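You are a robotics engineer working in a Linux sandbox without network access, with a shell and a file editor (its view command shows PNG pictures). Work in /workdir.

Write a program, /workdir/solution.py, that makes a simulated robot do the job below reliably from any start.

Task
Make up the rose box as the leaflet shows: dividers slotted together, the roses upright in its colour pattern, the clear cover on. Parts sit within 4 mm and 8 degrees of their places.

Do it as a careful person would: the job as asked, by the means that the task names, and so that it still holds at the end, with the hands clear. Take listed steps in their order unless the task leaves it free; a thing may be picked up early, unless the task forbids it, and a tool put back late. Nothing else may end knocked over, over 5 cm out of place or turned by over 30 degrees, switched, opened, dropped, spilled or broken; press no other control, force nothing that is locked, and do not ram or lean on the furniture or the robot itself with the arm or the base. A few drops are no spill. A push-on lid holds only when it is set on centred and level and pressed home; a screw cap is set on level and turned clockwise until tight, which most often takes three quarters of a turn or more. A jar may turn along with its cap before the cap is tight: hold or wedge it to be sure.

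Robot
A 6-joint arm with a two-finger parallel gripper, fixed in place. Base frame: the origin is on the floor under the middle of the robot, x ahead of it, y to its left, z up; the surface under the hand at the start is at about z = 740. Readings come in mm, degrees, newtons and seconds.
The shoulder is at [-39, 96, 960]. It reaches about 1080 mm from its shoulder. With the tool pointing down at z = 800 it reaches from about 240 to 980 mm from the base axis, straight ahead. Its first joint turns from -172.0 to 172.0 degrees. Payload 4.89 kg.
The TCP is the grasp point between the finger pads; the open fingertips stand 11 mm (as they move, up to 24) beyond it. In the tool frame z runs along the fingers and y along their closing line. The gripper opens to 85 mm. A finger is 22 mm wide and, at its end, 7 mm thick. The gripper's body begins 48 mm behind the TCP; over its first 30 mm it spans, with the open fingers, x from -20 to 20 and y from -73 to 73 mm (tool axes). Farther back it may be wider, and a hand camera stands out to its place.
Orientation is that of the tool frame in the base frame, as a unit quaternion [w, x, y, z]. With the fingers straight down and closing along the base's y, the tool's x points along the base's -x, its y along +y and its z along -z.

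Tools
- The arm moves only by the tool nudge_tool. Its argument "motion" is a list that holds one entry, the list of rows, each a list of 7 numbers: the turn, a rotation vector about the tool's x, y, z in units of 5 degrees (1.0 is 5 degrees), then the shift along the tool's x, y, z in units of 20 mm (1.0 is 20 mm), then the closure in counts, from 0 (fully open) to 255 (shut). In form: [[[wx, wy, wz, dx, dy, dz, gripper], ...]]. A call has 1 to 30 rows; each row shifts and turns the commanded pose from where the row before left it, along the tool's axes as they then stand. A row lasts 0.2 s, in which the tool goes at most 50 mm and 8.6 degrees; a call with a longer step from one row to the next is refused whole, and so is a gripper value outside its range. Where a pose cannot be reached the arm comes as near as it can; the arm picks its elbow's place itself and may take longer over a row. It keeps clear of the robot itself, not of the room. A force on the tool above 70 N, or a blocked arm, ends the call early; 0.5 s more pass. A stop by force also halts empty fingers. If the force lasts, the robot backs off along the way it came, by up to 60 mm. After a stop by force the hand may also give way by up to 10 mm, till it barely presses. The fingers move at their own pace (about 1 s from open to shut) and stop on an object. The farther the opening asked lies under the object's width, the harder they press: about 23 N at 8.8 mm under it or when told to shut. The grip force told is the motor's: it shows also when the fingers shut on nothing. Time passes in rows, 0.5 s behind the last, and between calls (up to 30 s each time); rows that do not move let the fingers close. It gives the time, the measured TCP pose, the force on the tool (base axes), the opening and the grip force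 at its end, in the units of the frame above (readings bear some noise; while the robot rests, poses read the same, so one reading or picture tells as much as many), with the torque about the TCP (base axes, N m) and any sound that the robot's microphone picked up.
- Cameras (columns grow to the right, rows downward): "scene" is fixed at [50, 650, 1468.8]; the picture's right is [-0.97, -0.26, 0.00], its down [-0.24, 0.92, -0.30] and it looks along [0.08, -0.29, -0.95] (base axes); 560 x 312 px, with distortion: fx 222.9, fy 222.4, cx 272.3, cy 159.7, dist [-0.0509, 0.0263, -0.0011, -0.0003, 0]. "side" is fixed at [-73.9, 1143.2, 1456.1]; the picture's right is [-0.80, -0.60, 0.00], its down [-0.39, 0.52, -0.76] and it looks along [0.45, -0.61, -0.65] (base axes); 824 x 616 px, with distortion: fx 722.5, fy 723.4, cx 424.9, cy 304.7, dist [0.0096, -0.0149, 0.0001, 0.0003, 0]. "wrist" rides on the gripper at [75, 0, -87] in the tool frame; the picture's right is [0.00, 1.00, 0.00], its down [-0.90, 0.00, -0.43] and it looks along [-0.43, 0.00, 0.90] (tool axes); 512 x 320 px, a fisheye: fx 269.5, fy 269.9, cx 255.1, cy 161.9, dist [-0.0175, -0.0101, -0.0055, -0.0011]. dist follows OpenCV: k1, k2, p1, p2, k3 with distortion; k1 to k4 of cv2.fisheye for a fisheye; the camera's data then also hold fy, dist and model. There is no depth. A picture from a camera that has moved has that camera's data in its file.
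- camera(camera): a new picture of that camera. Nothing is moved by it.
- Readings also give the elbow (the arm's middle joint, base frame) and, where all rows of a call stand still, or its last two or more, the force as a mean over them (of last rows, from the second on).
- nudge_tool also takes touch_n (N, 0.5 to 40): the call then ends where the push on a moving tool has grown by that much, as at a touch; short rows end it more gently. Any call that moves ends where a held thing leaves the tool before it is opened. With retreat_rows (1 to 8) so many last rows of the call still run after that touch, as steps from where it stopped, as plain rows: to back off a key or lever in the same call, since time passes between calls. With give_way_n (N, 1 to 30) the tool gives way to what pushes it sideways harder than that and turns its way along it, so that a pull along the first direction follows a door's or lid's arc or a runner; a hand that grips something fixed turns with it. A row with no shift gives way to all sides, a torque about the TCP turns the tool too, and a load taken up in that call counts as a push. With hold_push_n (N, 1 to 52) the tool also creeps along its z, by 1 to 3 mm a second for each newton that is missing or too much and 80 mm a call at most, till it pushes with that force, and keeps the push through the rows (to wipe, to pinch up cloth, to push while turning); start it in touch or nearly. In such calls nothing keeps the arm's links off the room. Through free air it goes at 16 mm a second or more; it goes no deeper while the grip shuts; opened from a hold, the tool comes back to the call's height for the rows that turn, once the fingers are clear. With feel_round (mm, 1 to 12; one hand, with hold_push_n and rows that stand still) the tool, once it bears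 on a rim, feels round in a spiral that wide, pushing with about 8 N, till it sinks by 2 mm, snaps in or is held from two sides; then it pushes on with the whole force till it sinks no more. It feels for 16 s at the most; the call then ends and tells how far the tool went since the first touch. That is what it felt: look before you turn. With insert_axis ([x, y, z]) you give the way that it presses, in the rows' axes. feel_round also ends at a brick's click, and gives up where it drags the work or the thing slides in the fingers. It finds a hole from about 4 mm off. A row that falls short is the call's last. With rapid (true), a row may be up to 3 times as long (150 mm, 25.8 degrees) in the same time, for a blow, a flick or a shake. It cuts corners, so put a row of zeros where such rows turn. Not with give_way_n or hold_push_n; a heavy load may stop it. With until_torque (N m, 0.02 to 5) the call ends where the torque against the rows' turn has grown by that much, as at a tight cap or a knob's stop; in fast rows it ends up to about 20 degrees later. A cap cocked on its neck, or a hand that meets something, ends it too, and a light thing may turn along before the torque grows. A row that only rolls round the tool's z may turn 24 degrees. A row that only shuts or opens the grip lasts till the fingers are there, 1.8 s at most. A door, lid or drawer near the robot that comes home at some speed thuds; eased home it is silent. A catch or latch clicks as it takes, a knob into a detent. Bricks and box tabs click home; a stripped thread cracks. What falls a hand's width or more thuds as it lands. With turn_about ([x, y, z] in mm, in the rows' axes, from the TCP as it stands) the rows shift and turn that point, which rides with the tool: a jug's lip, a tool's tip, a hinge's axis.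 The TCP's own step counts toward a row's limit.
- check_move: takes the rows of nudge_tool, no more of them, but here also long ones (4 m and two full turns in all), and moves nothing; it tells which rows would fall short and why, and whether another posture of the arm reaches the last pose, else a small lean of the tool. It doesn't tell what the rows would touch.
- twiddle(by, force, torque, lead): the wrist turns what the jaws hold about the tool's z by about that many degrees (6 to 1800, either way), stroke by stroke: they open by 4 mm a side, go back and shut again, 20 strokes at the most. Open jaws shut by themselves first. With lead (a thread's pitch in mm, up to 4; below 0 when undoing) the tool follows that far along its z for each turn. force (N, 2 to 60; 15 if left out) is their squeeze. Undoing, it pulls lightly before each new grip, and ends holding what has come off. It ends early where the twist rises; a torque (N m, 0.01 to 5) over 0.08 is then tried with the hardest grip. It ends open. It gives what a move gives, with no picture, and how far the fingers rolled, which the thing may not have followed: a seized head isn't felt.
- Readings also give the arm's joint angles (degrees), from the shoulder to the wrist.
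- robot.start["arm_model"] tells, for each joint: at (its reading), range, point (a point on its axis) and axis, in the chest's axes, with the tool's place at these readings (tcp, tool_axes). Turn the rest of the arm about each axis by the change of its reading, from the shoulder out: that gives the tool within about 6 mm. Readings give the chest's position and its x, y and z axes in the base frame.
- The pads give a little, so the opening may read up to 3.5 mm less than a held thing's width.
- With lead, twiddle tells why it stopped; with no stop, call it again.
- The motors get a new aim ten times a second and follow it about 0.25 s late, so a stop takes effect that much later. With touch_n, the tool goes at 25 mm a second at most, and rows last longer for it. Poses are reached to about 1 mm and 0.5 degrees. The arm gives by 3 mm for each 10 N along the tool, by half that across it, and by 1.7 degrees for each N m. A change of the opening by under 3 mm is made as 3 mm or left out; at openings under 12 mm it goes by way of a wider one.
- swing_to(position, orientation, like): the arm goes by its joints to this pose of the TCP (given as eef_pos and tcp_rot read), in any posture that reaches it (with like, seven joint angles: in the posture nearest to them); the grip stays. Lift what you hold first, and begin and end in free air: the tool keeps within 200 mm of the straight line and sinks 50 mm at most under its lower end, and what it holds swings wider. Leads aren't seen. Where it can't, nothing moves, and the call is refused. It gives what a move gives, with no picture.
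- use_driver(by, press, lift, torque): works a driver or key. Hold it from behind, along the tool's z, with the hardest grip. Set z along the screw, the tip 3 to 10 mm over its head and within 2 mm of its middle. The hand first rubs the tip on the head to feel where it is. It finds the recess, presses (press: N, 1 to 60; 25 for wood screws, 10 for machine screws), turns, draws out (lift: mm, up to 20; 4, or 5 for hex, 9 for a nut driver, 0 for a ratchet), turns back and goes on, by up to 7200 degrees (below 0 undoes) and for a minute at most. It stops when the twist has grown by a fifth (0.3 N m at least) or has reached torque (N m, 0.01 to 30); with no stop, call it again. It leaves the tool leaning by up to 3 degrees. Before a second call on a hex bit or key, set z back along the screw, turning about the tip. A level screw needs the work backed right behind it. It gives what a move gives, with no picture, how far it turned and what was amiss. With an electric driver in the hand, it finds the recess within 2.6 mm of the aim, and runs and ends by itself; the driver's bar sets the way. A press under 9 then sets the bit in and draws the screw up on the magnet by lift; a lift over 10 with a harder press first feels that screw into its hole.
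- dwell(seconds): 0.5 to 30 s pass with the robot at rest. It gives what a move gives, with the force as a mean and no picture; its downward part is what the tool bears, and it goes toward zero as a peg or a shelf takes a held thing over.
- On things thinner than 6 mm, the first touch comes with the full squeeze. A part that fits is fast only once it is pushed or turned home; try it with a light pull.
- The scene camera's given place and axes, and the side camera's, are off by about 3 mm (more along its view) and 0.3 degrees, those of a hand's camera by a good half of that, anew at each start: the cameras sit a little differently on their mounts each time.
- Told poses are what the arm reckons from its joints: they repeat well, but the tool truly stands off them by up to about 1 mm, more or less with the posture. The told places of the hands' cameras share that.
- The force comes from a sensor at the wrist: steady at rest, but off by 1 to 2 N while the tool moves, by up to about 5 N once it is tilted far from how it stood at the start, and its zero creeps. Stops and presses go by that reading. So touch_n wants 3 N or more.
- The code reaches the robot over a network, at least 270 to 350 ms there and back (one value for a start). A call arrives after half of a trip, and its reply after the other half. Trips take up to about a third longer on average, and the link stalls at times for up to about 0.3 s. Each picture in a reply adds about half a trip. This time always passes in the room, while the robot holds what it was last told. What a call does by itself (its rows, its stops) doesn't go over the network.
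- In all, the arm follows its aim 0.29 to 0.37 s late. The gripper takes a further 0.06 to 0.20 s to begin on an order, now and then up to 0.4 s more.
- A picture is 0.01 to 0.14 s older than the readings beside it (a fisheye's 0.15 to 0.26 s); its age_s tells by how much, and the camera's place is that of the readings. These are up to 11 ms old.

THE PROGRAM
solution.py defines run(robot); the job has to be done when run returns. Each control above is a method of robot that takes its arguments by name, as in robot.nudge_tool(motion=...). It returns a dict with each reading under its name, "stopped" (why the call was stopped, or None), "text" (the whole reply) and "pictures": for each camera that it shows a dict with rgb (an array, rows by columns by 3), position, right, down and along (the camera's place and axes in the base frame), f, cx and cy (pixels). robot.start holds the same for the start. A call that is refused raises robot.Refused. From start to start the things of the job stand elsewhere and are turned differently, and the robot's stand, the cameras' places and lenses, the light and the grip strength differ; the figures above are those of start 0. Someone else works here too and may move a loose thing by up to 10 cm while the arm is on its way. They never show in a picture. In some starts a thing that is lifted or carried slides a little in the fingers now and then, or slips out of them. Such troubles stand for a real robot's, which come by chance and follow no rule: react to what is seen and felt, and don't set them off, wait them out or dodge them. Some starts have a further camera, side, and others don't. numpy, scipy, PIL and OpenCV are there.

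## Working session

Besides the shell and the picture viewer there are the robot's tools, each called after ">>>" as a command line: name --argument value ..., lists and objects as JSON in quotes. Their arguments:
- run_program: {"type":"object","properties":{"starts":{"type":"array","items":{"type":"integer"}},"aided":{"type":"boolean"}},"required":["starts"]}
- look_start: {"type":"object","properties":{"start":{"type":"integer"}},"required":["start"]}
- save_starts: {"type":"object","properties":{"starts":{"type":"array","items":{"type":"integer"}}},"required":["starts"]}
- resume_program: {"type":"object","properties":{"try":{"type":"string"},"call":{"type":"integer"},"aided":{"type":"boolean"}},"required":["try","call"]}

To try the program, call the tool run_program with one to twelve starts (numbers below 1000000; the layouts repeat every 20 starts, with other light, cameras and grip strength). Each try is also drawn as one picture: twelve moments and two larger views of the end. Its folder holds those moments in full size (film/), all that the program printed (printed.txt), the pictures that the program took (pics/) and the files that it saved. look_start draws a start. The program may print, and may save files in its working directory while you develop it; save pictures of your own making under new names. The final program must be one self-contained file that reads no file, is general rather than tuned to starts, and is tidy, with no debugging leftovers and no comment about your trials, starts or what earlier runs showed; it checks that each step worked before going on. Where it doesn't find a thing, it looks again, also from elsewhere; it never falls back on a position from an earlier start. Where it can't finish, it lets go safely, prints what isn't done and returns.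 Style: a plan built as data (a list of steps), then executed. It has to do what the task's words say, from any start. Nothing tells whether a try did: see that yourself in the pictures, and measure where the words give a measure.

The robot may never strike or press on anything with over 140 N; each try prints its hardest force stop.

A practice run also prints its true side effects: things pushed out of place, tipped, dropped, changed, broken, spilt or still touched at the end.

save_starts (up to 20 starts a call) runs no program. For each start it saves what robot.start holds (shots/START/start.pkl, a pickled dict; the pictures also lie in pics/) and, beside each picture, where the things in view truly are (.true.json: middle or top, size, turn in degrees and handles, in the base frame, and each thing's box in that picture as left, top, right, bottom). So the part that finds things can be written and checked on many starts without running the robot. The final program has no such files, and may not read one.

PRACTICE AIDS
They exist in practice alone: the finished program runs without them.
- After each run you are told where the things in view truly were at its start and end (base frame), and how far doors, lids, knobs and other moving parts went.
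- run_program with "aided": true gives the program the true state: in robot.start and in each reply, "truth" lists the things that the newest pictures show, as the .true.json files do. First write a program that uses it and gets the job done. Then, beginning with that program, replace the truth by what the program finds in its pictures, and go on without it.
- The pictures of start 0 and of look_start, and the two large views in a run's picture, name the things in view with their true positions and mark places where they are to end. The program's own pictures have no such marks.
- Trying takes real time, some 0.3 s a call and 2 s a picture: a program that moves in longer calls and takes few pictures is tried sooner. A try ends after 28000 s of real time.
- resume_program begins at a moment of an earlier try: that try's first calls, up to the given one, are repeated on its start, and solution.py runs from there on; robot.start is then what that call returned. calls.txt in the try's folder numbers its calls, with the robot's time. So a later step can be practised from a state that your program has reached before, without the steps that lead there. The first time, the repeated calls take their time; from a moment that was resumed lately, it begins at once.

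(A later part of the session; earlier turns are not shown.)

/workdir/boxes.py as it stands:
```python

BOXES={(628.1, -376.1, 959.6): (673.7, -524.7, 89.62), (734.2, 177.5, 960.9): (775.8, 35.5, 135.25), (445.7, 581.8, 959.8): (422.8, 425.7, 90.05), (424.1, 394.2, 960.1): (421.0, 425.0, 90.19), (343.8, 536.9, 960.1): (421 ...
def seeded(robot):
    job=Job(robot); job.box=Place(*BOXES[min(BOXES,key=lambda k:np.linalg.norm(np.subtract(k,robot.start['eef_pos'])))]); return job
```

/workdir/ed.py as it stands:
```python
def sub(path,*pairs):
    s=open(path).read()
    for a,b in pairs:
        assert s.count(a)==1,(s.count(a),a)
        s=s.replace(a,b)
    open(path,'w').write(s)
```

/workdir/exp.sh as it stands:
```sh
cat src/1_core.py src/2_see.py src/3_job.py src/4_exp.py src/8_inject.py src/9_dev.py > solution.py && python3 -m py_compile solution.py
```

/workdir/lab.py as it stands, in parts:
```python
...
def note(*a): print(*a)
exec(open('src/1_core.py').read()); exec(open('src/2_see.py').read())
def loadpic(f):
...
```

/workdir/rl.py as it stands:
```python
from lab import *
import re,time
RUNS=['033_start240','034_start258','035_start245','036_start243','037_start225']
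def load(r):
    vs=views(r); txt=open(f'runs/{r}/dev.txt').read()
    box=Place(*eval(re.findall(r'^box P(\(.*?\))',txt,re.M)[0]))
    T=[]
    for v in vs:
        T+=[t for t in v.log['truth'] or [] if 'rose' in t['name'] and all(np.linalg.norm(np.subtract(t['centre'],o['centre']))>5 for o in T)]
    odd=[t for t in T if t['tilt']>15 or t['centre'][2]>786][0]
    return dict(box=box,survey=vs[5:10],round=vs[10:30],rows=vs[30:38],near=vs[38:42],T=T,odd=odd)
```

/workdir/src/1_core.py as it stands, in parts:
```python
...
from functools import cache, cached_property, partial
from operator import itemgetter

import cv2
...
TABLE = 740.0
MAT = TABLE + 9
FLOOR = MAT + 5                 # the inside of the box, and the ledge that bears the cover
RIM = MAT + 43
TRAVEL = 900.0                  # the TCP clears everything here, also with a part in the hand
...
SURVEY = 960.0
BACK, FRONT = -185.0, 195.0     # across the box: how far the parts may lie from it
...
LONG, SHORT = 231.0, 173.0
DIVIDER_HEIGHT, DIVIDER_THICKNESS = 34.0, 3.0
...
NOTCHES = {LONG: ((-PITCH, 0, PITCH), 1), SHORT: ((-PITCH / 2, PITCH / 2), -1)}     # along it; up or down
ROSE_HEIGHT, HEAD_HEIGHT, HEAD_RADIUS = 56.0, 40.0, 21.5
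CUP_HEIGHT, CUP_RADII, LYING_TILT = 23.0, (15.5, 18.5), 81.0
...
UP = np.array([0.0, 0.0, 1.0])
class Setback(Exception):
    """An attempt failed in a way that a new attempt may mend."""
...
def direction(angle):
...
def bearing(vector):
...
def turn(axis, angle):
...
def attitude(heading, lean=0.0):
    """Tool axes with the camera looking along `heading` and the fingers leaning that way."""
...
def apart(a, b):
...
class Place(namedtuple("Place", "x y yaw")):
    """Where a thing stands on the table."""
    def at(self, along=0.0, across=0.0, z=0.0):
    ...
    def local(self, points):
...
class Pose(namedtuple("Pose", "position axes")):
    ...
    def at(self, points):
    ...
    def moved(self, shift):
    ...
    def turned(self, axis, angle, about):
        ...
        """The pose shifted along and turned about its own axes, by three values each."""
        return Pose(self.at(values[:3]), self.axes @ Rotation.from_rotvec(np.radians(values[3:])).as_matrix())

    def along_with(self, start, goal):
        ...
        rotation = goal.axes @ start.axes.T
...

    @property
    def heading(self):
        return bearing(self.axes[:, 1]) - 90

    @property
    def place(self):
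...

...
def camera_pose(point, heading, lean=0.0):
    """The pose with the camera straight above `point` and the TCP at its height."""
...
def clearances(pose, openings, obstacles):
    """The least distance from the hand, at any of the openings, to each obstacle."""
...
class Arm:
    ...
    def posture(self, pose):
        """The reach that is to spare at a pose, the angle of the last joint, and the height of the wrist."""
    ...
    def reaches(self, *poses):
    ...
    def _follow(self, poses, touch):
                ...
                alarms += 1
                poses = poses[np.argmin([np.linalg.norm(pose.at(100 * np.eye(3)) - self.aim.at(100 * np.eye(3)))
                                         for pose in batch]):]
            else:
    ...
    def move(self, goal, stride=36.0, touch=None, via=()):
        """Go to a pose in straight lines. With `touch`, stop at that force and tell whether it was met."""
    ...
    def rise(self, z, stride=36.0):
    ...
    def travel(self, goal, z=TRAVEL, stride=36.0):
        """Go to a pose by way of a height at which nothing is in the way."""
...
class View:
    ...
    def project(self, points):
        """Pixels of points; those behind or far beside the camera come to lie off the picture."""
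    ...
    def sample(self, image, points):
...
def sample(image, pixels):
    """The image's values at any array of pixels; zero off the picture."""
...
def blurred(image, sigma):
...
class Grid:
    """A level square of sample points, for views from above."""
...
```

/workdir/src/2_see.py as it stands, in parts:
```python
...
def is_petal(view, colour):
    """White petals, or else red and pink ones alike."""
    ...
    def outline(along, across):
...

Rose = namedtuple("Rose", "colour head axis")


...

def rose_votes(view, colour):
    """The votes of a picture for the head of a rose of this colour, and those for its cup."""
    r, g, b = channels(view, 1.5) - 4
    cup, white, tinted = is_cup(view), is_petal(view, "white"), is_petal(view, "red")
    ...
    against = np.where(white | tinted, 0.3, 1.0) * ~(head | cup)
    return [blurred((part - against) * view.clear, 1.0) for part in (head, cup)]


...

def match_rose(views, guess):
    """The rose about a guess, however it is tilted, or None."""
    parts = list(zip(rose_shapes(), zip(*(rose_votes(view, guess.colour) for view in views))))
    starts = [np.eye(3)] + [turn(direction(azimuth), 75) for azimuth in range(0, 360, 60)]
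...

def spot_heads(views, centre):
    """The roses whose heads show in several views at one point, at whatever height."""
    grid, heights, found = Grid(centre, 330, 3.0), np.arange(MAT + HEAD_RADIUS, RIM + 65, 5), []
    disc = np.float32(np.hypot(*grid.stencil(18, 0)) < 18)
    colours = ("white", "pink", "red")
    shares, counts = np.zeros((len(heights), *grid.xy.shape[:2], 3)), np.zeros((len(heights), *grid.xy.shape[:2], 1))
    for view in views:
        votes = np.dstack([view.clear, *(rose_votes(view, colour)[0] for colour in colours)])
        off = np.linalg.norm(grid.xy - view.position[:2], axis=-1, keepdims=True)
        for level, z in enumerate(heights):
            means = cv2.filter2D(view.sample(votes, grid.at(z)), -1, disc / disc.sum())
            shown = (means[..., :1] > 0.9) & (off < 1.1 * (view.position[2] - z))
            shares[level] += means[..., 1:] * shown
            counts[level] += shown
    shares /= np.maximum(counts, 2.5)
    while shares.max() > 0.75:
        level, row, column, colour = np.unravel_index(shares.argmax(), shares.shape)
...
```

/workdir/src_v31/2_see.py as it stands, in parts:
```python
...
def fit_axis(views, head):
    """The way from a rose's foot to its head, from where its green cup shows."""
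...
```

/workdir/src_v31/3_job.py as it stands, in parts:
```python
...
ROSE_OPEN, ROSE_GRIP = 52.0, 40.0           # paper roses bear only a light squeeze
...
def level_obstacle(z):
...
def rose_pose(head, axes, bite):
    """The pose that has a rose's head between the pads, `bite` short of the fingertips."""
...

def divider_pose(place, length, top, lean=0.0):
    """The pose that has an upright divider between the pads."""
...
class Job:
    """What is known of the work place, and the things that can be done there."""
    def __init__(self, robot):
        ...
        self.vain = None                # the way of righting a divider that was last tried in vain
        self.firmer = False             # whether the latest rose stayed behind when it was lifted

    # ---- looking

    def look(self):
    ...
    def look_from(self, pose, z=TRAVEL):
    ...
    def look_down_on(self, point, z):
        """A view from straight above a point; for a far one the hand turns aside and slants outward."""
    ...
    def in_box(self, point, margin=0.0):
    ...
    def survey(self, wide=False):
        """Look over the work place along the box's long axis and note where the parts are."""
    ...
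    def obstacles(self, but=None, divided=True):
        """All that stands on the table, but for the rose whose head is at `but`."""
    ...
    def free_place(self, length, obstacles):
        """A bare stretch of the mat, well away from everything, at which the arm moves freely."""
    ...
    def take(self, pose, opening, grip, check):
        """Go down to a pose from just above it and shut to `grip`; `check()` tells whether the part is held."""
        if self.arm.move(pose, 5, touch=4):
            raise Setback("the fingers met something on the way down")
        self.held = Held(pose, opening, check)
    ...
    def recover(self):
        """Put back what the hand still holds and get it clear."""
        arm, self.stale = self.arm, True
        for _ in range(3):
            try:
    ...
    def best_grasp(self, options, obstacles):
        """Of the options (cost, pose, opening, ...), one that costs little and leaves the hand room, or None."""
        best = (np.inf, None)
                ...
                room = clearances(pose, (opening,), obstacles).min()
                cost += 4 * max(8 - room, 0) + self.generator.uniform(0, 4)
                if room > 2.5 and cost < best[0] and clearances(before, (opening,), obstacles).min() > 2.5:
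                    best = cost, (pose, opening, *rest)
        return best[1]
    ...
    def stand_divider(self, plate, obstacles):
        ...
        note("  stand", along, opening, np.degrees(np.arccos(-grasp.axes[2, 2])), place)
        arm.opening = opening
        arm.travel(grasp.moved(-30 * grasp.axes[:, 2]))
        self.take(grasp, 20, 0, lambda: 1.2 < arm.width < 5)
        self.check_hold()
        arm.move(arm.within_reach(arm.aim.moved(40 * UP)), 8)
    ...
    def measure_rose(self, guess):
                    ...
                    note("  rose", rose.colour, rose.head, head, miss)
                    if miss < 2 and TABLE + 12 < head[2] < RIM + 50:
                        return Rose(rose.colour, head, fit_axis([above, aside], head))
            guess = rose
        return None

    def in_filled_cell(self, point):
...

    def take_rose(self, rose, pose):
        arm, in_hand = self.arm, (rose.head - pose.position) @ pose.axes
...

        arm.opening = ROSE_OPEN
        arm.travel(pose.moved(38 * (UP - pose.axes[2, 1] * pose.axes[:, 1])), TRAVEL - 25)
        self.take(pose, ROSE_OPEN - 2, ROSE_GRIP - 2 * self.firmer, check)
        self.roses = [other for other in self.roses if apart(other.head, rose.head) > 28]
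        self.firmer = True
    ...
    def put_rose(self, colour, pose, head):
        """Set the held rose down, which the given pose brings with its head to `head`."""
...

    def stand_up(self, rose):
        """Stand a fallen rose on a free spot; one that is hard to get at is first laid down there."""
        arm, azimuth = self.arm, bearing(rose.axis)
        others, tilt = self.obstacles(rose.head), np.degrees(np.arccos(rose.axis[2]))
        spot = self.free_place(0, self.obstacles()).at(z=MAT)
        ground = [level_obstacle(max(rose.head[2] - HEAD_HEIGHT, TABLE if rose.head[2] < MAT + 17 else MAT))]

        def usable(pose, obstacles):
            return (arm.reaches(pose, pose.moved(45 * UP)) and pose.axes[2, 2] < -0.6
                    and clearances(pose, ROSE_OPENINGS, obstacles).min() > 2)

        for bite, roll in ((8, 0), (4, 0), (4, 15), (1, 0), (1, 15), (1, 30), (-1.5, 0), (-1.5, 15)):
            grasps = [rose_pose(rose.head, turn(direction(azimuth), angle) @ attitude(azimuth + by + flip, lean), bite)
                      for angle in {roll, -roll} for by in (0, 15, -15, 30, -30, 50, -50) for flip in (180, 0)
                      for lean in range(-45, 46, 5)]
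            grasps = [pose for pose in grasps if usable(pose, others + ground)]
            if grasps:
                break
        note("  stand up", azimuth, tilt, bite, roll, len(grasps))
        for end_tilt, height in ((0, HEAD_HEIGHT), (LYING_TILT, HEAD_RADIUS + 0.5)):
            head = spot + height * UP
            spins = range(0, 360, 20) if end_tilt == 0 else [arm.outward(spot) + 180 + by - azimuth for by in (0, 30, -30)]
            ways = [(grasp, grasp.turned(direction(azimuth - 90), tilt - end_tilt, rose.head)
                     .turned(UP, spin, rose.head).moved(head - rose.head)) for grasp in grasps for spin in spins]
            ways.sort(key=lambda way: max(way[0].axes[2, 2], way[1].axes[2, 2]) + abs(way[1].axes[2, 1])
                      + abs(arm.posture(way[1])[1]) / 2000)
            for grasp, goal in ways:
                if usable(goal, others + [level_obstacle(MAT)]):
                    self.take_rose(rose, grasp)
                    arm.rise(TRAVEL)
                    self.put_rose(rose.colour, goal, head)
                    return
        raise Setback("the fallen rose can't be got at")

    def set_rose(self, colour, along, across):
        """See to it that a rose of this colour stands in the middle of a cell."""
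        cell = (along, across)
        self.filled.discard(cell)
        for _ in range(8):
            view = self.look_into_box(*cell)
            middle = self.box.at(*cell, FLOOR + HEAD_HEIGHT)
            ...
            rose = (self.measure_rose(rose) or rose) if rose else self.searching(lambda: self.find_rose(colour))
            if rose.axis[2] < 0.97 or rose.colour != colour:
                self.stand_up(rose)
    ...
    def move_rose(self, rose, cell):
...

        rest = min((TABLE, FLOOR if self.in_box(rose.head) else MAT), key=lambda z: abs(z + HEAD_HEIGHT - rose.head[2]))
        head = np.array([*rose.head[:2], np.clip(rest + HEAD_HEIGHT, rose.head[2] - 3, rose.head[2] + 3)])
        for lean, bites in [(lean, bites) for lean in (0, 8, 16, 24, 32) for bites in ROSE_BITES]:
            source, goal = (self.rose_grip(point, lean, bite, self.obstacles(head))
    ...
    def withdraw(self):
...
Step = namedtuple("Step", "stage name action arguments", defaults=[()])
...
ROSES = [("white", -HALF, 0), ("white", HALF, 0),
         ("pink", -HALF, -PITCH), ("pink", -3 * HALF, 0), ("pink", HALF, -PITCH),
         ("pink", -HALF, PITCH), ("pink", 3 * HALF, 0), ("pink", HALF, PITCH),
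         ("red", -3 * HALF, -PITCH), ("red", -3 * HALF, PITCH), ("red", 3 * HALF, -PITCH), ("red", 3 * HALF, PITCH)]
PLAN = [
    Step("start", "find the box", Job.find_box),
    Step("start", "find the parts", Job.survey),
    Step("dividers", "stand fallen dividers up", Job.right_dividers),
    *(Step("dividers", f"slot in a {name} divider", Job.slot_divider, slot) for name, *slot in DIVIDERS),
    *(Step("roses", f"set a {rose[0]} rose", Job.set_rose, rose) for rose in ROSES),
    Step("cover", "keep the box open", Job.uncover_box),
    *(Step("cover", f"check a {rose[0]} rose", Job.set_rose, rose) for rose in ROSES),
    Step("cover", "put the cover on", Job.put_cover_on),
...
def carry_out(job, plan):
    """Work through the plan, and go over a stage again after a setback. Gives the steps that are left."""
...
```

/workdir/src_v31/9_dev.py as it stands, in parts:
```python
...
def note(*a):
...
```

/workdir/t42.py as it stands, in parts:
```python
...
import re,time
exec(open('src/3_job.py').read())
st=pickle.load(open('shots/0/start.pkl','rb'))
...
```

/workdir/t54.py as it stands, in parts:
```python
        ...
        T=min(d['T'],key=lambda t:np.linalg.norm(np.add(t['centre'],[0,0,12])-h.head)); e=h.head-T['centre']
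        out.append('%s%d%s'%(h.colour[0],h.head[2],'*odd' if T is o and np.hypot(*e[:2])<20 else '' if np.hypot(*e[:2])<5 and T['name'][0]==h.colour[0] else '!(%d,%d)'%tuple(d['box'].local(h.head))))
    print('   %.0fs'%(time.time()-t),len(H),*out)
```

```bash
cd /workdir && cat > t56.py <<'EOF'
from rl import *
for r in RUNS:
    d=load(r); o=d['odd']; print(r,o)
    for g in ([5,-5,6.],[-4,3,15.]):
        R=match_rose(d['near'],Rose(o['name'].split()[0],np.array(o['centre'])+g,UP))
EOF
python3 t56.py
```

```text
033_start240 {'name': 'red paper rose', 'centre': [378.0, 432.0, 816.0], 'size': [43.0, 43.0, 56.0], 'yaw': -65.0, 'tilt': 6, 'foot_top_z': [786.0, 846.0]}
   rose match [375.72 433.88 831.11] 7.2518314202177265 133.56688307550021 0.9031303855207106
   rose match [375.72 433.91 830.9 ] 7.023895419033424 134.2240310312827 0.9041805176735331
034_start258 {'name': 'pink paper rose', 'centre': [433.0, 627.0, 833.0], 'size': [43.0, 43.0, 56.0], 'yaw': -101.0, 'tilt': 0, 'foot_top_z': [805.0, 861.0]}
   rose match [433.06 625.59 845.17] 2.5649424951026933 -149.22055926515137 0.9375406743833574
   rose match [433.1  625.54 845.13] 2.400461858182143 -152.7575552135775 0.936156534620064
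035_start245 {'name': 'pink paper rose', 'centre': [620.0, -366.0, 769.0], 'size': [43.0, 43.0, 56.0], 'yaw': -86.0, 'tilt': 81, 'foot_top_z': [738.0, 799.0]}
   rose match [ 627.69 -369.66  768.73] 93.93871129722844 -26.26833458555366 0.9102633819225625
   rose match [ 627.92 -369.99  773.11] 62.94288294530011 -26.87270717769215 0.8912418240390929
036_start243 {'name': 'white paper rose', 'centre': [435.0, 575.0, 769.0], 'size': [43.0, 43.0, 56.0], 'yaw': 57.0, 'tilt': 81, 'foot_top_z': [734.0, 803.0]}
   rose match [443.24 570.96 771.6 ] 83.1141333476674 -23.271094657083694 0.9115870899115747
   rose match [443.25 570.96 771.55] 83.36990247610531 -23.2698450773308 0.9109299000190848
037_start225 {'name': 'white paper rose', 'centre': [609.0, -439.0, 793.0], 'size': [43.0, 43.0, 56.0], 'yaw': -94.0, 'tilt': 70, 'foot_top_z': [763.0, 823.0]}
   rose match [ 608.79 -447.18  799.61] 62.486401905749695 -89.41957992163793 0.9343639436168557
   rose match [ 608.82 -447.14  799.7 ] 62.22344993937706 -89.3623542145812 0.9328988606332735
```

```bash
cd /workdir && cp -r src src_v32 && cat > e1.py <<'EOF'
from ed import sub
import re
p='src/3_job.py'
s=open(p).read()
old=s[s.index("    def stand_up(self, rose):"):s.index("    def set_rose(self")]
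new='''    def stand_up(self, rose):
        """Stand a rose on a free spot; one that is hard to get at is first laid down there, or given room."""
        neighbours = sorted((other for other in self.roses if 28 < apart(other.head, rose.head) < 100
                             and not self.in_filled_cell(other.head)), key=lambda other: apart(other.head, rose.head))
        if not any(map(self.set_aside, chain([rose], filter(None, map(self.measure_rose, neighbours))))):
            raise Setback("the fallen rose can't be got at")

    def set_aside(self, rose):
        """Put a rose on a free spot, upright if the grip allows. Tells whether there was a way to."""
        arm, azimuth, others = self.arm, bearing(rose.axis), self.obstacles(rose.head)
        ground = max(rose.head[2] - HEAD_HEIGHT, TABLE if rose.head[2] < MAT + 17 else MAT)
        way = self.best_grasp(rose_grasps(rose), others + [level_obstacle(ground)])
        note("  stand up", azimuth, rose.tilt, way and (way[0].position - rose.head, way[0].axes[:, 2], way[0].axes[:, 1], way[1]))
        if not way:
            return False
        (grasp, opening), spot = way, self.free_place(0, self.obstacles()).at(z=MAT)
        for tilt, height, spins in ((0, HEAD_HEIGHT, range(0, 360, 20)),
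                                    (LYING_TILT, HEAD_RADIUS + 0.5, (180, 150, 210, 120, 240))):
            head, tipped = spot + height * UP, grasp.turned(direction(azimuth - 90), rose.tilt - tilt, rose.head)
            goals = [tipped.turned(UP, arm.outward(spot) + spin - azimuth, rose.head).moved(head - rose.head) for spin in spins]
            for goal in goals if tilt else sorted(goals, key=lambda goal: abs(arm.posture(goal)[1])):
                if (goal.axes[2, 2] < -0.6 and abs(goal.axes[2, 1]) < 0.7 and arm.reaches(goal, goal.moved(45 * UP))
                        and clearances(goal, (opening,), others + [level_obstacle(MAT)]).min() > 2.5):
                    self.take_rose(rose, grasp, opening)
                    arm.rise(TRAVEL)
                    self.put_rose(rose.colour, goal, head)
                    return True
        return False

    def is_astray(self, rose):
        """Whether a rose rests on top of something, or in the box but not in a cell."""
        return rose.head[2] > FLOOR + HEAD_HEIGHT + 13 or (
            self.in_box(rose.head) and all(apart(rose.head, self.box.at(*cell)) > 9 for _, *cell in ROSES))

    def clear_strays(self):
        """After a setback, take off any rose that has come to rest on the dividers or on other roses."""
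        for _ in range(4):
            if not self.upset:
                return
            self.survey()
            box = self.box
            views = [self.look_from(camera_pose(box.at(along, across, SURVEY - 20), box.yaw + by), SURVEY - 20)
                     for by, across in ((-90, 200), (90, -100)) for along in (350, 200, 50, -100)[::-by // 90]]
            guesses = [rose for rose in spot_heads(self.views + views, box.at(130, 40))
                       if BACK < self.bench.local(rose.head)[1] < FRONT and self.is_astray(rose)]
            note("strays", [(rose.colour, box.local(rose.head), rose.head[2]) for rose in guesses])
            roses = filter(None, map(self.examine_rose, sorted(guesses, key=lambda rose: -rose.head[2])))
            self.upset = any(self.is_astray(rose) and self.set_aside(rose) for rose in roses)

'''
s=s.replace(old,new); open(p,'w').write(s)
sub(p,
('''                    if miss < 2 and TABLE + 12 < head[2] < RIM + 50:
                        return Rose(rose.colour, head, fit_axis([above, aside], head))
            guess = rose
        return None
''','''                    rose = rose._replace(head=head)
                    match = miss < 2 and abs(head[2] - MAT - HEAD_HEIGHT) < 13 and match_rose([above, aside], rose)
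                    return rose if match and match.tilt < 30 else self.examine_rose(rose)
            guess = rose
        return None

    def examine_rose(self, guess):
        """Measure a rose in any attitude from all round; None if it isn't there."""
        point, outward = np.array([*guess.head[:2], TRAVEL]), self.arm.outward(guess.head)
        views = [self.look_down_on(point, TRAVEL)]
        views += [self.look_from(camera_pose(point - 70 * direction(outward + by), outward + by)) for by in (90, 0, -90)]
        rose = match_rose(views, guess._replace(head=np.clip(guess.head, [-np.inf, -np.inf, TABLE + HEAD_RADIUS], np.inf)))
        if rose and rose.tilt > 50 and rose.head[2] < MAT + HEAD_RADIUS + 8 and not self.in_box(rose.head):
            axis = turn(direction(bearing(rose.axis) + 90), LYING_TILT) @ UP
            return Rose(rose.colour, settled(rose.head, (TABLE + HEAD_RADIUS, MAT + HEAD_RADIUS)), axis)
        return rose
'''),
('''    def take_rose(self, rose, pose):''','''    def take_rose(self, rose, pose, opening=ROSE_OPEN):'''),
('''        arm.opening = ROSE_OPEN
        arm.travel(pose.moved(38 * (UP - pose.axes[2, 1] * pose.axes[:, 1])), TRAVEL - 25)
        self.take(pose, ROSE_OPEN - 2, ROSE_GRIP - 2 * self.firmer, check)
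''','''        arm.opening = opening
        arm.travel(pose.moved(38 * (UP - pose.axes[2, 1] * pose.axes[:, 1])), max(TRAVEL - 25, rose.head[2] + 60))
        self.take(pose, opening - 2, opening - ROSE_OPEN + ROSE_GRIP - 2 * self.firmer, check)
'''),
('''            if rose.axis[2] < 0.97 or rose.colour != colour:''','''            if rose.tilt > 22 or rose.colour != colour:'''),
('''        rest = min((TABLE, FLOOR if self.in_box(rose.head) else MAT), key=lambda z: abs(z + HEAD_HEIGHT - rose.head[2]))
        head = np.array([*rose.head[:2], np.clip(rest + HEAD_HEIGHT, rose.head[2] - 3, rose.head[2] + 3)])
''','''        head = settled(rose.head, (TABLE + HEAD_HEIGHT, (FLOOR if self.in_box(rose.head) else MAT) + HEAD_HEIGHT))
'''),
('''def divider_pose(''','''def rose_grasps(rose):
    """The options (cost, pose, opening) at a rose in any attitude: across its head, or else from head to foot."""
    for by, roll, lean in product(range(0, 360, 15), (0, 15, -15, 30, -30), range(-45, 46, 5)):
        heading = bearing(rose.axis) + by
        axes = turn(direction(heading), roll) @ attitude(heading, lean)
        slant, slant_upright = np.degrees(np.arccos(np.clip(-axes[:, 2] @ np.array([UP, rose.axis]).T, -1, 1)))
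        skew = abs(axes[:, 1] @ rose.axis)
        if skew < 0.27:
            middle, opening = rose.head, ROSE_OPEN
            cost = 40 * skew + (max(slant, slant_upright) if slant_upright < 52 else 70 + slant / 2)
        elif skew > 0.96:
            middle, opening = rose.head - (HEAD_HEIGHT - ROSE_HEIGHT / 2) * rose.axis, ROSE_OPEN + ROSE_HEIGHT - 2 * HEAD_RADIUS
            cost = 85 + slant / 2 + 400 * (1 - skew)
        else:
            continue
        for (bite, risk), shift in product(((8, 0), (4, 20), (1, 42), (-1.5, 70)), (0, 7, -7)):
            yield cost + risk + 0.7 * abs(roll) + 2 * abs(shift), rose_pose(middle + shift * axes[:, 0], axes, bite), opening


def settled(head, heights):
    """A measured point, drawn towards the nearest of the heights at which it can rest."""
    rest = min(heights, key=lambda z: abs(z - head[2]))
    return head + np.clip(rest - head[2], -3, 3) * UP


def divider_pose('''),
('''        self.firmer = False             # whether the latest rose stayed behind when it was lifted
''','''        self.firmer = False             # whether the latest rose stayed behind when it was lifted
        self.upset = False              # whether a rose may have come to rest on top of something
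        self.tried = []                 # the poses in which the fingers have been put to a part
'''),
('''        arm, self.stale = self.arm, True
''','''        arm, self.stale, self.upset = self.arm, True, True
'''),
('''        if self.arm.move(pose, 5, touch=4):
            raise Setback("the fingers met''','''        self.tried.append(pose)
        if self.arm.move(pose, 5, touch=4):
            raise Setback("the fingers met'''),
('''        """Of the options (cost, pose, opening, ...), one that costs little and leaves the hand room, or None."""''',
'''        """Of the options (cost, pose, opening, ...), one that costs little, leaves the hand room and is new; or None."""'''),
('''                cost += 4 * max(8 - room, 0) + self.generator.uniform(0, 4)
''','''                cost += 4 * max(8 - room, 0) + self.generator.uniform(0, 4)
                cost += sum(max(40 - 2 * pose.gap(other), 0) for other in self.tried)
'''),
('''    *(Step("roses", f"set a''','''    Step("roses", "clear stray roses", Job.clear_strays),
    *(Step("roses", f"set a'''),
('''    *(Step("cover", f"check a''','''    Step("cover", "clear stray roses", Job.clear_strays),
    *(Step("cover", f"check a'''),
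)
sub('src/1_core.py',
('from operator import itemgetter\n','from itertools import chain, product\nfrom operator import itemgetter\n'),
('''    @property
    def heading(self):''','''    def gap(self, other):
        """How far, at the most, points 30 mm out along the axes lie from those of another pose."""
        return np.linalg.norm(self.at(30 * np.eye(3)) - other.at(30 * np.eye(3)), axis=1).max()

    @property
    def heading(self):'''),
('''                poses = poses[np.argmin([np.linalg.norm(pose.at(100 * np.eye(3)) - self.aim.at(100 * np.eye(3)))
                                         for pose in batch]):]''','''                poses = poses[np.argmin([pose.gap(self.aim) for pose in batch]):]'''))
sub('src/2_see.py',
('''Rose = namedtuple("Rose", "colour head axis")
''','''class Rose(namedtuple("Rose", "colour head axis")):
    """A rose, with the middle of its head and the way from its foot to that."""

    @property
    def tilt(self):
        return np.degrees(np.arccos(np.clip(self.axis[2], -1, 1)))
'''))
EOF
python3 e1.py && sed -n 1,12p t42.py | cut -c1-200
```

```text
from lab import *
import re,time
exec(open('src/3_job.py').read())
st=pickle.load(open('shots/0/start.pkl','rb'))
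def mk(r):
    vs=views(r); txt=open(f'runs/{r}/dev.txt').read()
    box=Place(*map(float,re.findall(r'box P\((.*?)\)',txt)[-1].split(',')))
    k=int(re.findall(r'#(\d+) picture wrist\nsurvey',txt)[-1])
    use=[v for v in vs if v.log['n']>k]; sv=[v for v in vs if v.log['n']<=k][-5:]
    class R: start=st; Refused=Exception
    j=Job(R); j.box=j.bench=box; j.views=sv
    seen=[(apart(rose.head,view.position),rose) for view in sv for rose in spot_roses(view) if j.on_bench(rose.head)]
```

```bash
cd /workdir && cat > e2.py <<'EOF'
from ed import sub
sub('src/3_job.py',
('''                    rose = rose._replace(head=head)
                    match = miss < 2 and abs(head[2] - MAT - HEAD_HEIGHT) < 13 and match_rose([above, aside], rose)
                    return rose if match and match.tilt < 30 else self.examine_rose(rose)
''','''                    rose = rose._replace(head=np.array([*head[:2], max(head[2], TABLE + HEAD_RADIUS)]))
                    match = miss < 2 and abs(head[2] - MAT - HEAD_HEIGHT) < 13 and match_rose([above, aside], rose)
                    if match and match.tilt < 30:
                        return rose
                return self.examine_rose(rose)
'''),
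('''guess._replace(head=np.clip(guess.head, [-np.inf, -np.inf, TABLE + HEAD_RADIUS], np.inf)))''','guess)'))
EOF
python3 e2.py; cat > t57.py <<'EOF'
from lab import *
import re,time
exec(open('src/3_job.py').read())
st=pickle.load(open('shots/0/start.pkl','rb'))
class R: start=st; Refused=Exception
def case(run,box,head,axis,filled=(),roses=()):
    j=Job(R); j.box=j.bench=box; j.views=views(run)[5:10]; j.filled=set(filled); j.roses=[Rose('red',np.array(h,float),UP) for h in roses]
    j.take_rose=lambda rose,pose,o: None
    j.arm.rise=lambda z:None
    j.put_rose=lambda c,pose,head: print('   goal',head,pose.axes[:,2],pose.axes[:,1],j.arm.posture(pose)[1])
    t=time.time()
    print('   ',j.set_aside(Rose('pink',np.array(head,float),np.array(axis,float))),'%.1fs'%(time.time()-t))
ax=lambda az,t: direction(az)*np.sin(np.radians(t))+UP*np.cos(np.radians(t))
B=Place(525,425,90)
case('030_start229',B,[330,600,770.5],ax(-110,81))
for az in (87,0,-45,143,-127): case('030_start229',B,[558,892,761.5],ax(az,81))
print('along wall'); case('030_start229',B,B.at(20,88+1+21.5,770.5),ax(90,81))
print('end wall'); case('030_start229',B,B.at(117+1+21.5,0,770.5),ax(0,81))
print('head to wall'); case('030_start229',B,B.at(0,88+1+19,770.5),ax(0,81))
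print('wedged'); case('030_start225',Place(674.8,-524.6,90.06),[608.8,-447.2,799.6],ax(-89,62))
cells=[c[1:] for c in ROSES]
print('wedged full'); case('030_start225',Place(674.8,-524.6,90.06),[608.8,-447.2,799.6],ax(-89,62),cells[:11])
print('in cell'); case('030_start229',B,B.at(29,0,794),UP,[c for c in cells if c!=(29,0)])
print('perched'); case('030_start229',B,B.at(0,29,828),ax(40,7),cells)
print('stacked'); case('030_start229',B,B.at(200,100,845),ax(40,3),cells,[B.at(200,100,789),B.at(262,100,789)])
EOF
python3 t57.py | grep -v "free"
```

```text
  stand up -110.0 81.0 (array([-3.23, -8.88, 11.26]), array([ 0.22,  0.6 , -0.77]), array([-0.94,  0.34,  0.  ]), 52.0)
   goal [400. 610. 789.] [-0.5  -0.43 -0.75] [-0.65  0.76 -0.  ] 5.4241226858634635
    True 0.2s
  stand up 87.0 81.0 (array([-0.38, -7.34, 12.72]), array([ 0.03,  0.5 , -0.87]), array([ 1.  , -0.05,  0.  ]), 52.0)
   goal [400. 610. 771.] [-0.24 -0.44 -0.87] [-0.87  0.49  0.  ] -8.098024027620895
    True 0.2s
  stand up 0.0 81.0 (array([-11.85,  -7.35,  10.85]), array([ 0.  ,  0.5 , -0.87]), array([ 1., -0.,  0.]), 65.0)
   goal [400. 610. 771.] [ 0.44 -0.24 -0.87] [-0.49 -0.87  0.  ] -90.52602004804392
    True 0.3s
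  stand up -45.0 81.0 (array([-13.58,   3.19,  10.85]), array([ 0.35,  0.35, -0.87]), array([-0.71,  0.71,  0.  ]), 65.0)
   goal [400. 610. 771.] [ 0.44 -0.24 -0.87] [0.49 0.87 0.  ] 89.47397995195607
    True 0.3s
  stand up 143.0 81.0 (array([  5.73, -12.09,  11.44]), array([ 0.25,  0.34, -0.91]), array([-0.8,  0.6,  0. ]), 65.0)
   goal [400. 610. 771.] [-0.37  0.21 -0.91] [-0.49 -0.87  0.  ] -111.27728816519853
    True 0.2s
  stand up -127.00000000000001 81.0 (array([-5.68, -7.54, 11.26]), array([ 0.39,  0.51, -0.77]), array([-0.8,  0.6,  0. ]), 52.0)
   goal [400. 610. 789.] [-0.5  -0.43 -0.75] [-0.65  0.76 -0.  ] 5.424122685863477
    True 0.2s
along wall
  stand up 90.0 81.0 (array([  0.  , -11.85,  12.82]), array([ 0.,  0., -1.]), array([0., 1., 0.]), 65.0)
   goal [400. 610. 771.] [ 0.  0. -1.] [-0.49 -0.87  0.  ] -100.87852173069403
    True 1.1s
end wall
  stand up 0.0 81.0 (array([-11.85,   1.28,  12.76]), array([-0.  , -0.09, -1.  ]), array([-1.,  0.,  0.]), 65.0)
   goal [400. 610. 771.] [-0.08  0.04 -1.  ] [0.49 0.87 0.  ] 77.27515566810015
    True 0.9s
head to wall
  stand up 0.0 81.0 (array([ 0.  ,  0.  , 14.69]), array([ 0.,  0., -1.]), array([0., 1., 0.]), 52.0)
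   goal [400. 610. 771.] [ 0.  0. -1.] [1.   0.02 0.  ] 138.93452584716496
    True 0.5s
wedged
  stand up -89.0 62.0 (array([ 0.06, -3.28, 19.69]), array([-0.01,  0.5 , -0.87]), array([-1.  , -0.02,  0.  ]), 52.0)
   goal [ 554.8 -294.6  789. ] [-0.34  0.41 -0.85] [0.77 0.63 0.  ] 4.408789251349531
    True 0.7s
wedged full
  stand up -89.0 62.0 (array([ 0.06, -3.28, 19.69]), array([-0.01,  0.5 , -0.87]), array([-1.  , -0.02,  0.  ]), 52.0)
   goal [ 554.8 -294.6  789. ] [-0.34  0.41 -0.85] [0.77 0.63 0.  ] 4.408789251349531
    True 1.1s
in cell
  stand up 0.0 0.0 (array([ 0.  ,  0.  , 18.69]), array([ 0.,  0., -1.]), array([0.71, 0.71, 0.  ]), 52.0)
   goal [400. 610. 789.] [ 0.  0. -1.] [-0.83  0.56  0.  ] -6.0654741528350415
    True 1.7s
perched
  stand up 40.00000000000001 7.000000000000024 (array([ 1.16,  0.54, 14.64]), array([-0.08, -0.04, -1.  ]), array([-0.42,  0.91,  0.  ]), 52.0)
   goal [400. 610. 789.] [-0.    0.04 -1.  ] [-0.72  0.69  0.03] 3.2435459404267633
    True 0.3s
stacked
  stand up 40.0 3.0000000000000444 (array([ 0.  ,  0.  , 14.69]), array([ 0.,  0., -1.]), array([-0.82,  0.57,  0.  ]), 52.0)
   goal [630. 235. 789.] [ 0.05  0.   -1.  ] [-0.3   0.95 -0.01] -7.401066312646064
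    True 0.3s
```

```bash
cd /workdir && cat > src/4_exp.py <<'EOF'

INJECT={}; SEED=4
class _Done(Exception): pass
def run(robot):
    job=seeded(robot); job.upset=True; n=[0]
    aside=job.set_aside
    def counted(rose):
        r=aside(rose); n[0]+=r; return r
    job.set_aside=counted
    def setr(job,*a):
        Job.set_rose(job,*a)
        if n[0] and job.moved: raise _Done
    job.moved=False; mv=job.move_rose
    def moved(*a):
        mv(*a); job.moved=n[0]>0
    job.move_rose=moved
    plan=[s._replace(action=setr) if s.action==Job.set_rose else s for s in PLAN if s.stage in ('start','roses')]
    try: print([s.name for s in carry_out(job,plan)])
    except _Done: print('done')
    job.withdraw(); job.look_from(camera_pose(job.box.at(60,40,SURVEY),job.box.yaw-90),SURVEY)
EOF
cat boxes.py >> src/4_exp.py; sh exp.sh
```

```text
(no output)
```

>>> resume_program --try "031_start250" --call 332 --aided true

```text
start 250: the program ran to its end; ended at 1029 s after 248 calls; force stops 0; side effects: none; picture: runs/038_start250/film.png
truly, at the start (base frame, mm): long divider middle [642.0, 303.0, 766.0], turned -45.0 degrees; long divider middle [660.0, 321.0, 766.0], turned -45.0 degrees; short divider middle [587.0, 247.0, 766.0], turned -45.0 degrees; short divider middle [605.0, 266.0, 766.0], turned -45.0 degrees; short divider middle [624.0, 284.0, 766.0], turned -45.0 degrees; red paper rose middle [477.0, 368.0, 760.0], turned -132.0 degrees; pink paper rose middle [527.0, 231.0, 777.0], turned -45.0 degrees; pink paper rose middle [499.0, 49.0, 777.0], turned 28.0 degrees; red paper rose middle [614.0, 144.0, 777.0], turned -45.0 degrees; pink paper rose middle [527.0, 144.0, 777.0], turned -45.0 degrees; white paper rose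 middle [439.0, 144.0, 777.0], turned -45.0 degrees; white paper rose middle [483.0, 275.0, 777.0], turned -45.0 degrees; pink paper rose middle [730.0, -165.0, 777.0], turned -105.0 degrees; red paper rose middle [680.0, -112.0, 777.0], turned 141.0 degrees; pink paper rose middle [571.0, 95.0, 777.0], turned -167.0 degrees; pink paper rose middle [395.0, 187.0, 777.0], turned -45.0 degrees
truly, at the end (base frame, mm): long divider middle [796.0, 56.0, 771.0], turned -45.0 degrees; long divider middle [756.0, 15.0, 771.0], turned -45.0 degrees; short divider middle [735.0, 76.0, 771.0], turned 45.0 degrees; short divider middle [817.0, -5.0, 771.0], turned 46.0 degrees; short divider middle [776.0, 36.0, 771.0], turned 46.0 degrees; red paper rose middle [477.0, 368.0, 760.0], turned -132.0 degrees; pink paper rose middle [527.0, 231.0, 777.0], turned -45.0 degrees; pink paper rose middle [499.0, 50.0, 777.0], turned 28.0 degrees; red paper rose middle [615.0, 144.0, 777.0], turned -45.0 degrees; pink paper rose middle [527.0, 144.0, 777.0], turned -45.0 degrees; white paper rose middle [731.0, 188.0, 769.0], turned 134.0 degrees; white paper rose middle [747.0, 55.0, 782.0], turned 4.0 degrees; pink paper rose middle [730.0, -165.0, 777.0], turned -105.0 degrees; red paper rose middle [680.0, -112.0, 777.0], turned 141.0 degrees; pink paper rose middle [571.0, 95.0, 777.0], turned -167.0 degrees; pink paper rose middle [395.0, 187.0, 777.0], turned -45.0 degrees
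clear stray roses: the part isn't in the fingers
clear stray roses: the part isn't in the fingers
clear stray roses: the part isn't in the fingers
clear stray roses: the part isn't in the fingers
clear stray roses: the part isn't in the fingers
['clear stray roses', 'set a white rose', 'set a white rose', 'set a pink rose', 'set a pink rose', 'set a pink rose', 'set a pink rose', 'set a pink rose', 'set a pink rose', 'set a red rose', 'set a red rose', 'set a red rose', 'set a red rose']
```

```bash
cd /workdir; grep -v "^   #" runs/038_start250/dev.txt | cut -c1-220 | head -40; grep -A12 "stand up" runs/038_start250/dev.txt | cut -c1-200 | head -16; ls runs/038_start250/pics | sed -n '19,30p' | tr '\n' ' '
```

```text
STEP find the box ()
box P(776.5,35.5,135.21) mount [ 0.32 -0.85 -0.78 -0.07 -0.06 -0.01]
STEP find the parts ()
survey (P(479.2,1.1,135.00)) P(1062.5,-167.5,126.00) 11 ((p [528. 143.]) (r [614. -12.]) (p [571.  96.]) (r [616. 144.]) (p [ 730. -166.]) (r [464. 369.]) (p [396. 188.]) (p [500.  49.]) (p [528. 231.]) (w [718. 173.]) (
STEP clear stray roses ()
  box P(776.4,35.3,135.21)
survey (P(479.9,1.4,135.00)) P(1062.4,-167.7,126.00) 11 ((p [528. 144.]) (r [614. -12.]) (p [571.  96.]) (r [615. 144.]) (r [464. 369.]) (p [ 730. -166.]) (p [396. 188.]) (p [500.  50.]) (p [528. 231.]) (w [718. 173.]) (
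strays ((white [34.42  8.53] 795.50) (white [ 2.67 27.74] 770.50))
   rose match [747.05  54.83 819.01] 8.45 -177.24 0.85
  stand up -177.24 8.45 ([-1.25  0.27 14.64] [ 0.09 -0.02 -1.  ] [0.21 0.98 0.  ] 52.00)
  free (145.00 P(621.4,240.3,300.21))
SETBACK the part isn't in the fingers
STEP clear stray roses ()
  box P(776.5,35.4,135.15)
survey (P(480.2,-0.8,135.00)) P(1062.5,-167.6,126.00) 11 ((p [528. 143.]) (r [614. -12.]) (p [572.  96.]) (r [616. 143.]) (r [464. 369.]) (p [ 730. -166.]) (p [397. 188.]) (p [500.  49.]) (p [528. 231.]) (w [718. 173.]) 
strays ((white [34.46  8.43] 795.50) (white [-1.55 27.61] 770.50))
   rose match [746.9   55.53 819.49] 8.21 -165.92 0.85
  stand up -165.92 8.21 ([-1.12 -0.62 14.64] [ 0.08  0.04 -1.  ] [-0.49  0.87  0.  ] 52.00)
  free (145.00 P(621.5,240.4,300.15))
SETBACK the part isn't in the fingers
STEP clear stray roses ()
  box P(776.3,35.5,135.21)
survey (P(480.2,0.1,135.00)) P(1062.3,-167.5,126.00) 11 ((p [528. 144.]) (r [614. -12.]) (p [571.  95.]) (r [616. 144.]) (r [464. 369.]) (p [ 730. -166.]) (p [396. 188.]) (p [500.  49.]) (p [528. 231.]) (w [718. 173.]) (
strays ((white [ 2.67 27.74] 775.50) (white [57.83 27.54] 775.50))
   rose match [748.48  53.36 810.89] 9.59 -119.71 0.91
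  stand up -119.71 9.59 ([-0.63 -1.11 14.64] [ 0.04  0.08 -1.  ] [ 0.87 -0.5   0.  ] 52.00)
  free (145.00 P(621.3,240.5,300.21))
SETBACK the part isn't in the fingers
STEP clear stray roses ()
  box P(776.0,35.5,135.20)
survey (P(479.8,1.4,135.00)) P(1062.0,-167.5,126.00) 11 ((p [528. 144.]) (r [614. -13.]) (p [571.  96.]) (r [616. 144.]) (r [464. 369.]) (p [ 731. -165.]) (p [397. 188.]) (p [500.  50.]) (p [528. 231.]) (w [718. 173.]) (
strays ((white [ 0.55 25.6 ] 770.50) (white [57.83 27.52] 775.50))
   rose match [744.04  54.57 812.91] 1.97 -96.96 0.93
  stand up -96.96 1.97 ([ 0.    0.   14.69] [ 0.  0. -1.] [-0.99  0.12  0.  ] 52.00)
  free (145.00 P(621.0,240.5,300.20))
SETBACK the part isn't in the fingers
STEP clear stray roses ()
  box P(776.2,35.6,135.23)
survey (P(481.0,0.5,135.00)) P(1062.2,-167.4,126.00) 11 ((p [528. 144.]) (r [614. -12.]) (p [572.  96.]) (r [616. 144.]) (r [464. 369.]) (p [ 731. -166.]) (p [396. 188.]) (p [500.  49.]) (p [528. 231.]) (w [718. 174.]) (
strays ((white [ 0.54 25.67] 770.50) (white [57.82 27.56] 775.50))
  stand up -177.24 8.45 ([-1.25  0.27 14.64] [ 0.09 -0.02 -1.  ] [0.21 0.98 0.  ] 52.00)
  free (145.00 P(621.4,240.3,300.21))
   #57 t 690.40 [745.7, 55.8, 871.4] F [-0.3, 0.6, 0.5] M [-0.1, 0.01, 0.01] w 52.00 0.10   
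   #58 t 692.90 [746.1, 55.7, 833.6] F [-0.6, 0.4, 0.4] M [-0.07, -0.05, 0.0] w 52.00 0.00 {'touch_n': 4}  
   #59 t 694.30 [746.1, 55.7, 833.6] F [-0.3, 0.5, 0.5] M [-0.09, -0.01, 0.0] w 40.00 0.00   
   #60 t 696.40 [746.1, 55.7, 833.6] F [-0.4, 0.5, 0.5] M [-0.09, -0.01, 0.0] w 40.00 0.10   
   #61 t 697.90 [745.9, 55.6, 878.9] F [-0.6, 0.6, -0.3] M [-0.11, -0.03, 0.0] w 40.00 0.00   
   #62 picture wrist
SETBACK the part isn't in the fingers
   #63 picture wrist
   #64 t 700.20 [745.8, 55.6, 878.5] F [-0.3, 0.8, 0.0] M [-0.13, 0.01, -0.01] w 50.00 0.00   
   #65 t 701.80 [745.7, 55.6, 919.0] F [-0.2, 0.7, 0.1] M [-0.12, 0.01, -0.01] w 50.00 0.00   
STEP clear stray roses ()
--
  stand up -165.92 8.21 ([-1.12 -0.62 14.64] [ 0.08  0.04 -1.  ] [-0.49  0.87  0.  ] 52.00)
  free (145.00 P(621.5,240.4,300.15))
398_wrist.json 398_wrist.png 400_wrist.json 400_wrist.png 402_wrist.json 402_wrist.png 404_wrist.json 404_wrist.png 406_wrist.json 406_wrist.png 409_wrist.json 409_wrist.png 
```

```bash
cd /workdir && cat > e3.py <<'EOF'
from ed import sub
sub('src/2_see.py',
('''def rose_votes(view, colour):
    """The votes of a picture for the head of a rose of this colour, and those for its cup."""
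''','''def rose_votes(view, colour, box):
    """The votes of a picture for the head of a rose of this colour, and those for its cup.

    White doesn't count where it may be the board of the dividers.
    """
'''),
('''    return [blurred((part - against) * view.clear, 1.0) for part in (head, cup)]
''','''    height = (FLOOR, FLOOR + DIVIDER_HEIGHT + 1)
    boards = view.outline(box.pose(), *[((-LONG / 2, LONG / 2), (v - 3, v + 3), height) for v in NOTCHES[SHORT][0]],
                          *[((u - 3, u + 3), (-SHORT / 2, SHORT / 2), height) for u in NOTCHES[LONG][0]])
    return [blurred((part - against) * view.clear * (1 - boards * (head & white)), 1.0) for part in (head, cup)]
'''),
('def match_rose(views, guess):','def match_rose(views, guess, box):'),
('rose_votes(view, guess.colour) for','rose_votes(view, guess.colour, box) for'),
('''def spot_heads(views, centre):''','''def spot_heads(views, box):'''),
('Grid(centre, 330, 3.0), np.arange(MAT','Grid(box.at(130, 40), 330, 3.0), np.arange(MAT'),
('''    shares, counts = np.zeros((len(heights), *grid.xy.shape[:2], 3)), np.zeros((len(heights), *grid.xy.shape[:2], 1))
    for view in views:
        votes = np.dstack([view.clear, *(rose_votes(view, colour)[0] for colour in colours)])
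''','''    sums = np.zeros((len(heights), *grid.xy.shape[:2], 7), np.float32)
    for view in views:
        votes = np.dstack([rose_votes(view, colour, box)[0] for colour in colours])
'''),
('''            means = cv2.filter2D(view.sample(votes, grid.at(z)), -1, disc / disc.sum())
            shown = (means[..., :1] > 0.9) & (off < 1.1 * (view.position[2] - z))
            shares[level] += means[..., 1:] * shown
            counts[level] += shown
    shares /= np.maximum(counts, 2.5)
''','''            found = view.sample(np.dstack([view.clear, votes]), grid.at(z))
            means = cv2.filter2D(np.dstack([found, np.abs(found[..., 1:])]), -1, disc / disc.sum())
            sums[level] += means * (means[..., :1] > 0.9) * (off < 1.1 * (view.position[2] - z))
    shares = sums[..., 1:4] / np.maximum(sums[..., 4:], np.maximum(0.3 * sums[..., :1], 2))
    found = []
'''),
('''np.arange(MAT + HEAD_RADIUS, RIM + 65, 5), []''','''np.arange(MAT + HEAD_RADIUS, RIM + 65, 5)'''),
('grid, heights, found = Grid(box.at(130','grid, heights = Grid(box.at(130'),
)
sub('src/3_job.py',
('match_rose([above, aside], rose)','match_rose([above, aside], rose, self.box)'),
('match_rose(views, guess)','match_rose(views, guess, self.box)'),
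('spot_heads(self.views + views, box.at(130, 40))','spot_heads(self.views + views, box)'))
EOF
python3 e3.py; cat > t58.py <<'EOF'
from rl import *
def show(V,box,T,o=None):
    t=time.time(); H=[h for h in spot_heads(V,box) if BACK<box.local(h.head)[1]<FRONT]; out=[]
    for h in H:
        Q=min(T,key=lambda t:np.linalg.norm(np.add(t['centre'],[0,0,12])-h.head)); e=h.head-Q['centre']
        out.append('%s%d%s'%(h.colour[0],h.head[2],'*odd' if Q is o and np.hypot(*e[:2])<20 else '' if np.hypot(*e[:2])<5 and Q['name'][0]==h.colour[0] else '!(%d,%d)'%tuple(box.local(h.head))))
    print('   %.0fs'%(time.time()-t),len(H),*out)
for r in RUNS:
    d=load(r); o=d['odd']; print(r,o['centre'],o['tilt']); R=match_rose(d['near'],Rose(o['name'].split()[0],np.array(o['centre'])+[5,-5,6.],UP),d['box'])
    show(d['rows']+d['survey'],d['box'],d['T'],o)
    if r[:3]=='033':
        for v in d['near']+d['rows']+d['survey']:
            c=v.project(np.array(o['centre'])+[0,0,12.]); yy,xx=np.mgrid[:v.rgb.shape[0],:v.rgb.shape[1]]
            m=is_petal(v,'red')&(v.rgb[...,1]+v.rgb[...,2]<0.45*v.rgb[...,0]+6)&(np.hypot(xx-c[0],yy-c[1])<60)
            v.rgb[m]=(v.rgb[m][:,:1]+30)*np.array([1,.92,.78])
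        print('  whitened'); match_rose(d['near'],Rose('white',np.array(o['centre'])+[5,-5,6.],UP),d['box']); show(d['rows']+d['survey'],d['box'],d['T'],o)
vs=views('038_start250'); box=Place(776.4,35.4,135.2); T=[]
for v in vs: T+=[t for t in v.log['truth'] or [] if 'rose' in t['name'] and all(np.linalg.norm(np.subtract(t['centre'],o['centre']))>5 for o in T)]
txt=open('runs/038_start250/dev.txt').read()
for n in re.findall(r'#(\d+) picture wrist\nstrays',txt)[:3]:
    k=[v.log['n'] for v in vs].index(int(n)); show(vs[k-12:k+1],box,T)
    for g in (box.at(34,8,795),box.at(2,27,770)): match_rose(vs[k+1:k+5],Rose('white',g,UP),box)
EOF
python3 t58.py
```

```text
033_start240 [378.0, 432.0, 816.0] 6
   rose match [375.72 433.88 831.11] 7.2518314202177265 133.56688307550021 0.9031303855207106
   5s 12 p785 p785 p790!(-86,4) p790 p800!(-34,58) r790 r830*odd r790 r790!(193,96) p795!(40,70) w785 w785
  whitened
   rose match [376.79 433.01 838.86] 9.261720081427544 144.81625479871164 0.8587772611837754
   4s 12 p785 p785 p790!(-86,4) p790 r790 r790 r790!(193,96) w785 p805 w785 p800 w835*odd
034_start258 [433.0, 627.0, 833.0] 0
   rose match [433.06 625.59 845.17] 2.5649424951026933 -149.22055926515137 0.9375406743833574
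   4s 11 p785 p785 p790 p790 p790 r790 w795 p845*odd w795 r790!(-50,162) r790
035_start245 [620.0, -366.0, 769.0] 81
   rose match [ 627.69 -369.66  768.73] 93.93871129722844 -26.26833458555366 0.9102633819225625
   4s 13 p785 p785 p785 p790 p790 r790 w790 w790 r790 r790!(-50,167) r790 p775*odd p855!(-46,17)
036_start243 [435.0, 575.0, 769.0] 81
   rose match [443.24 570.96 771.6 ] 83.1141333476674 -23.271094657083694 0.9115870899115747
   4s 12 p785 p785 p785 p785 r790!(186,166) r790 r790 w795 p790 r790 p800 w775*odd
037_start225 [609.0, -439.0, 793.0] 70
   rose match [ 608.84 -447.91  791.3 ] 80.38414420013093 -89.05895245961601 0.9292831224287088
   4s 13 p780 p785 p785 p785 p785 w785 p785 r790!(-49,166) r790 r790 r790 w800*odd w805!(162,-161)
   4s 12 p775!(-115,176) p785 p785 p785 p785 p785 r790 r790!(81,148) r790 w790 w780!(144,-68) r770!(456,-24)
   rose match [747.69  54.95 794.21] 5.1838509793269445 -139.27796268400348 0.9710361133403852
   rose match [748.28  55.97 788.84] 7.452978200315536 5.148798868147615 0.9318194343236591
   4s 12 p775!(-113,178) p785 p785 p785 p785 p785 r790 r790!(81,148) r790 w790 w780!(142,-66) r770!(456,-24)
   rose match [747.63  54.99 794.67] 6.082210247907434 -137.7307601014165 0.9743193247126599
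   rose match [748.66  55.67 792.7 ] 2.7895723228544815 4.877288497809811 0.9593885886274964
   4s 12 p775!(-115,176) p785 p785 p785 p785 p785 r790 r790!(81,148) r790 w790 w780!(142,-66) r770!(456,-24)
   rose match [748.12  54.64 794.63] 7.488172094995498 8.0869457449855 0.9607760013944325
   rose match [748.81  55.69 786.89] 167.8044483535146 112.62168114058204 0.9248785920256191
```

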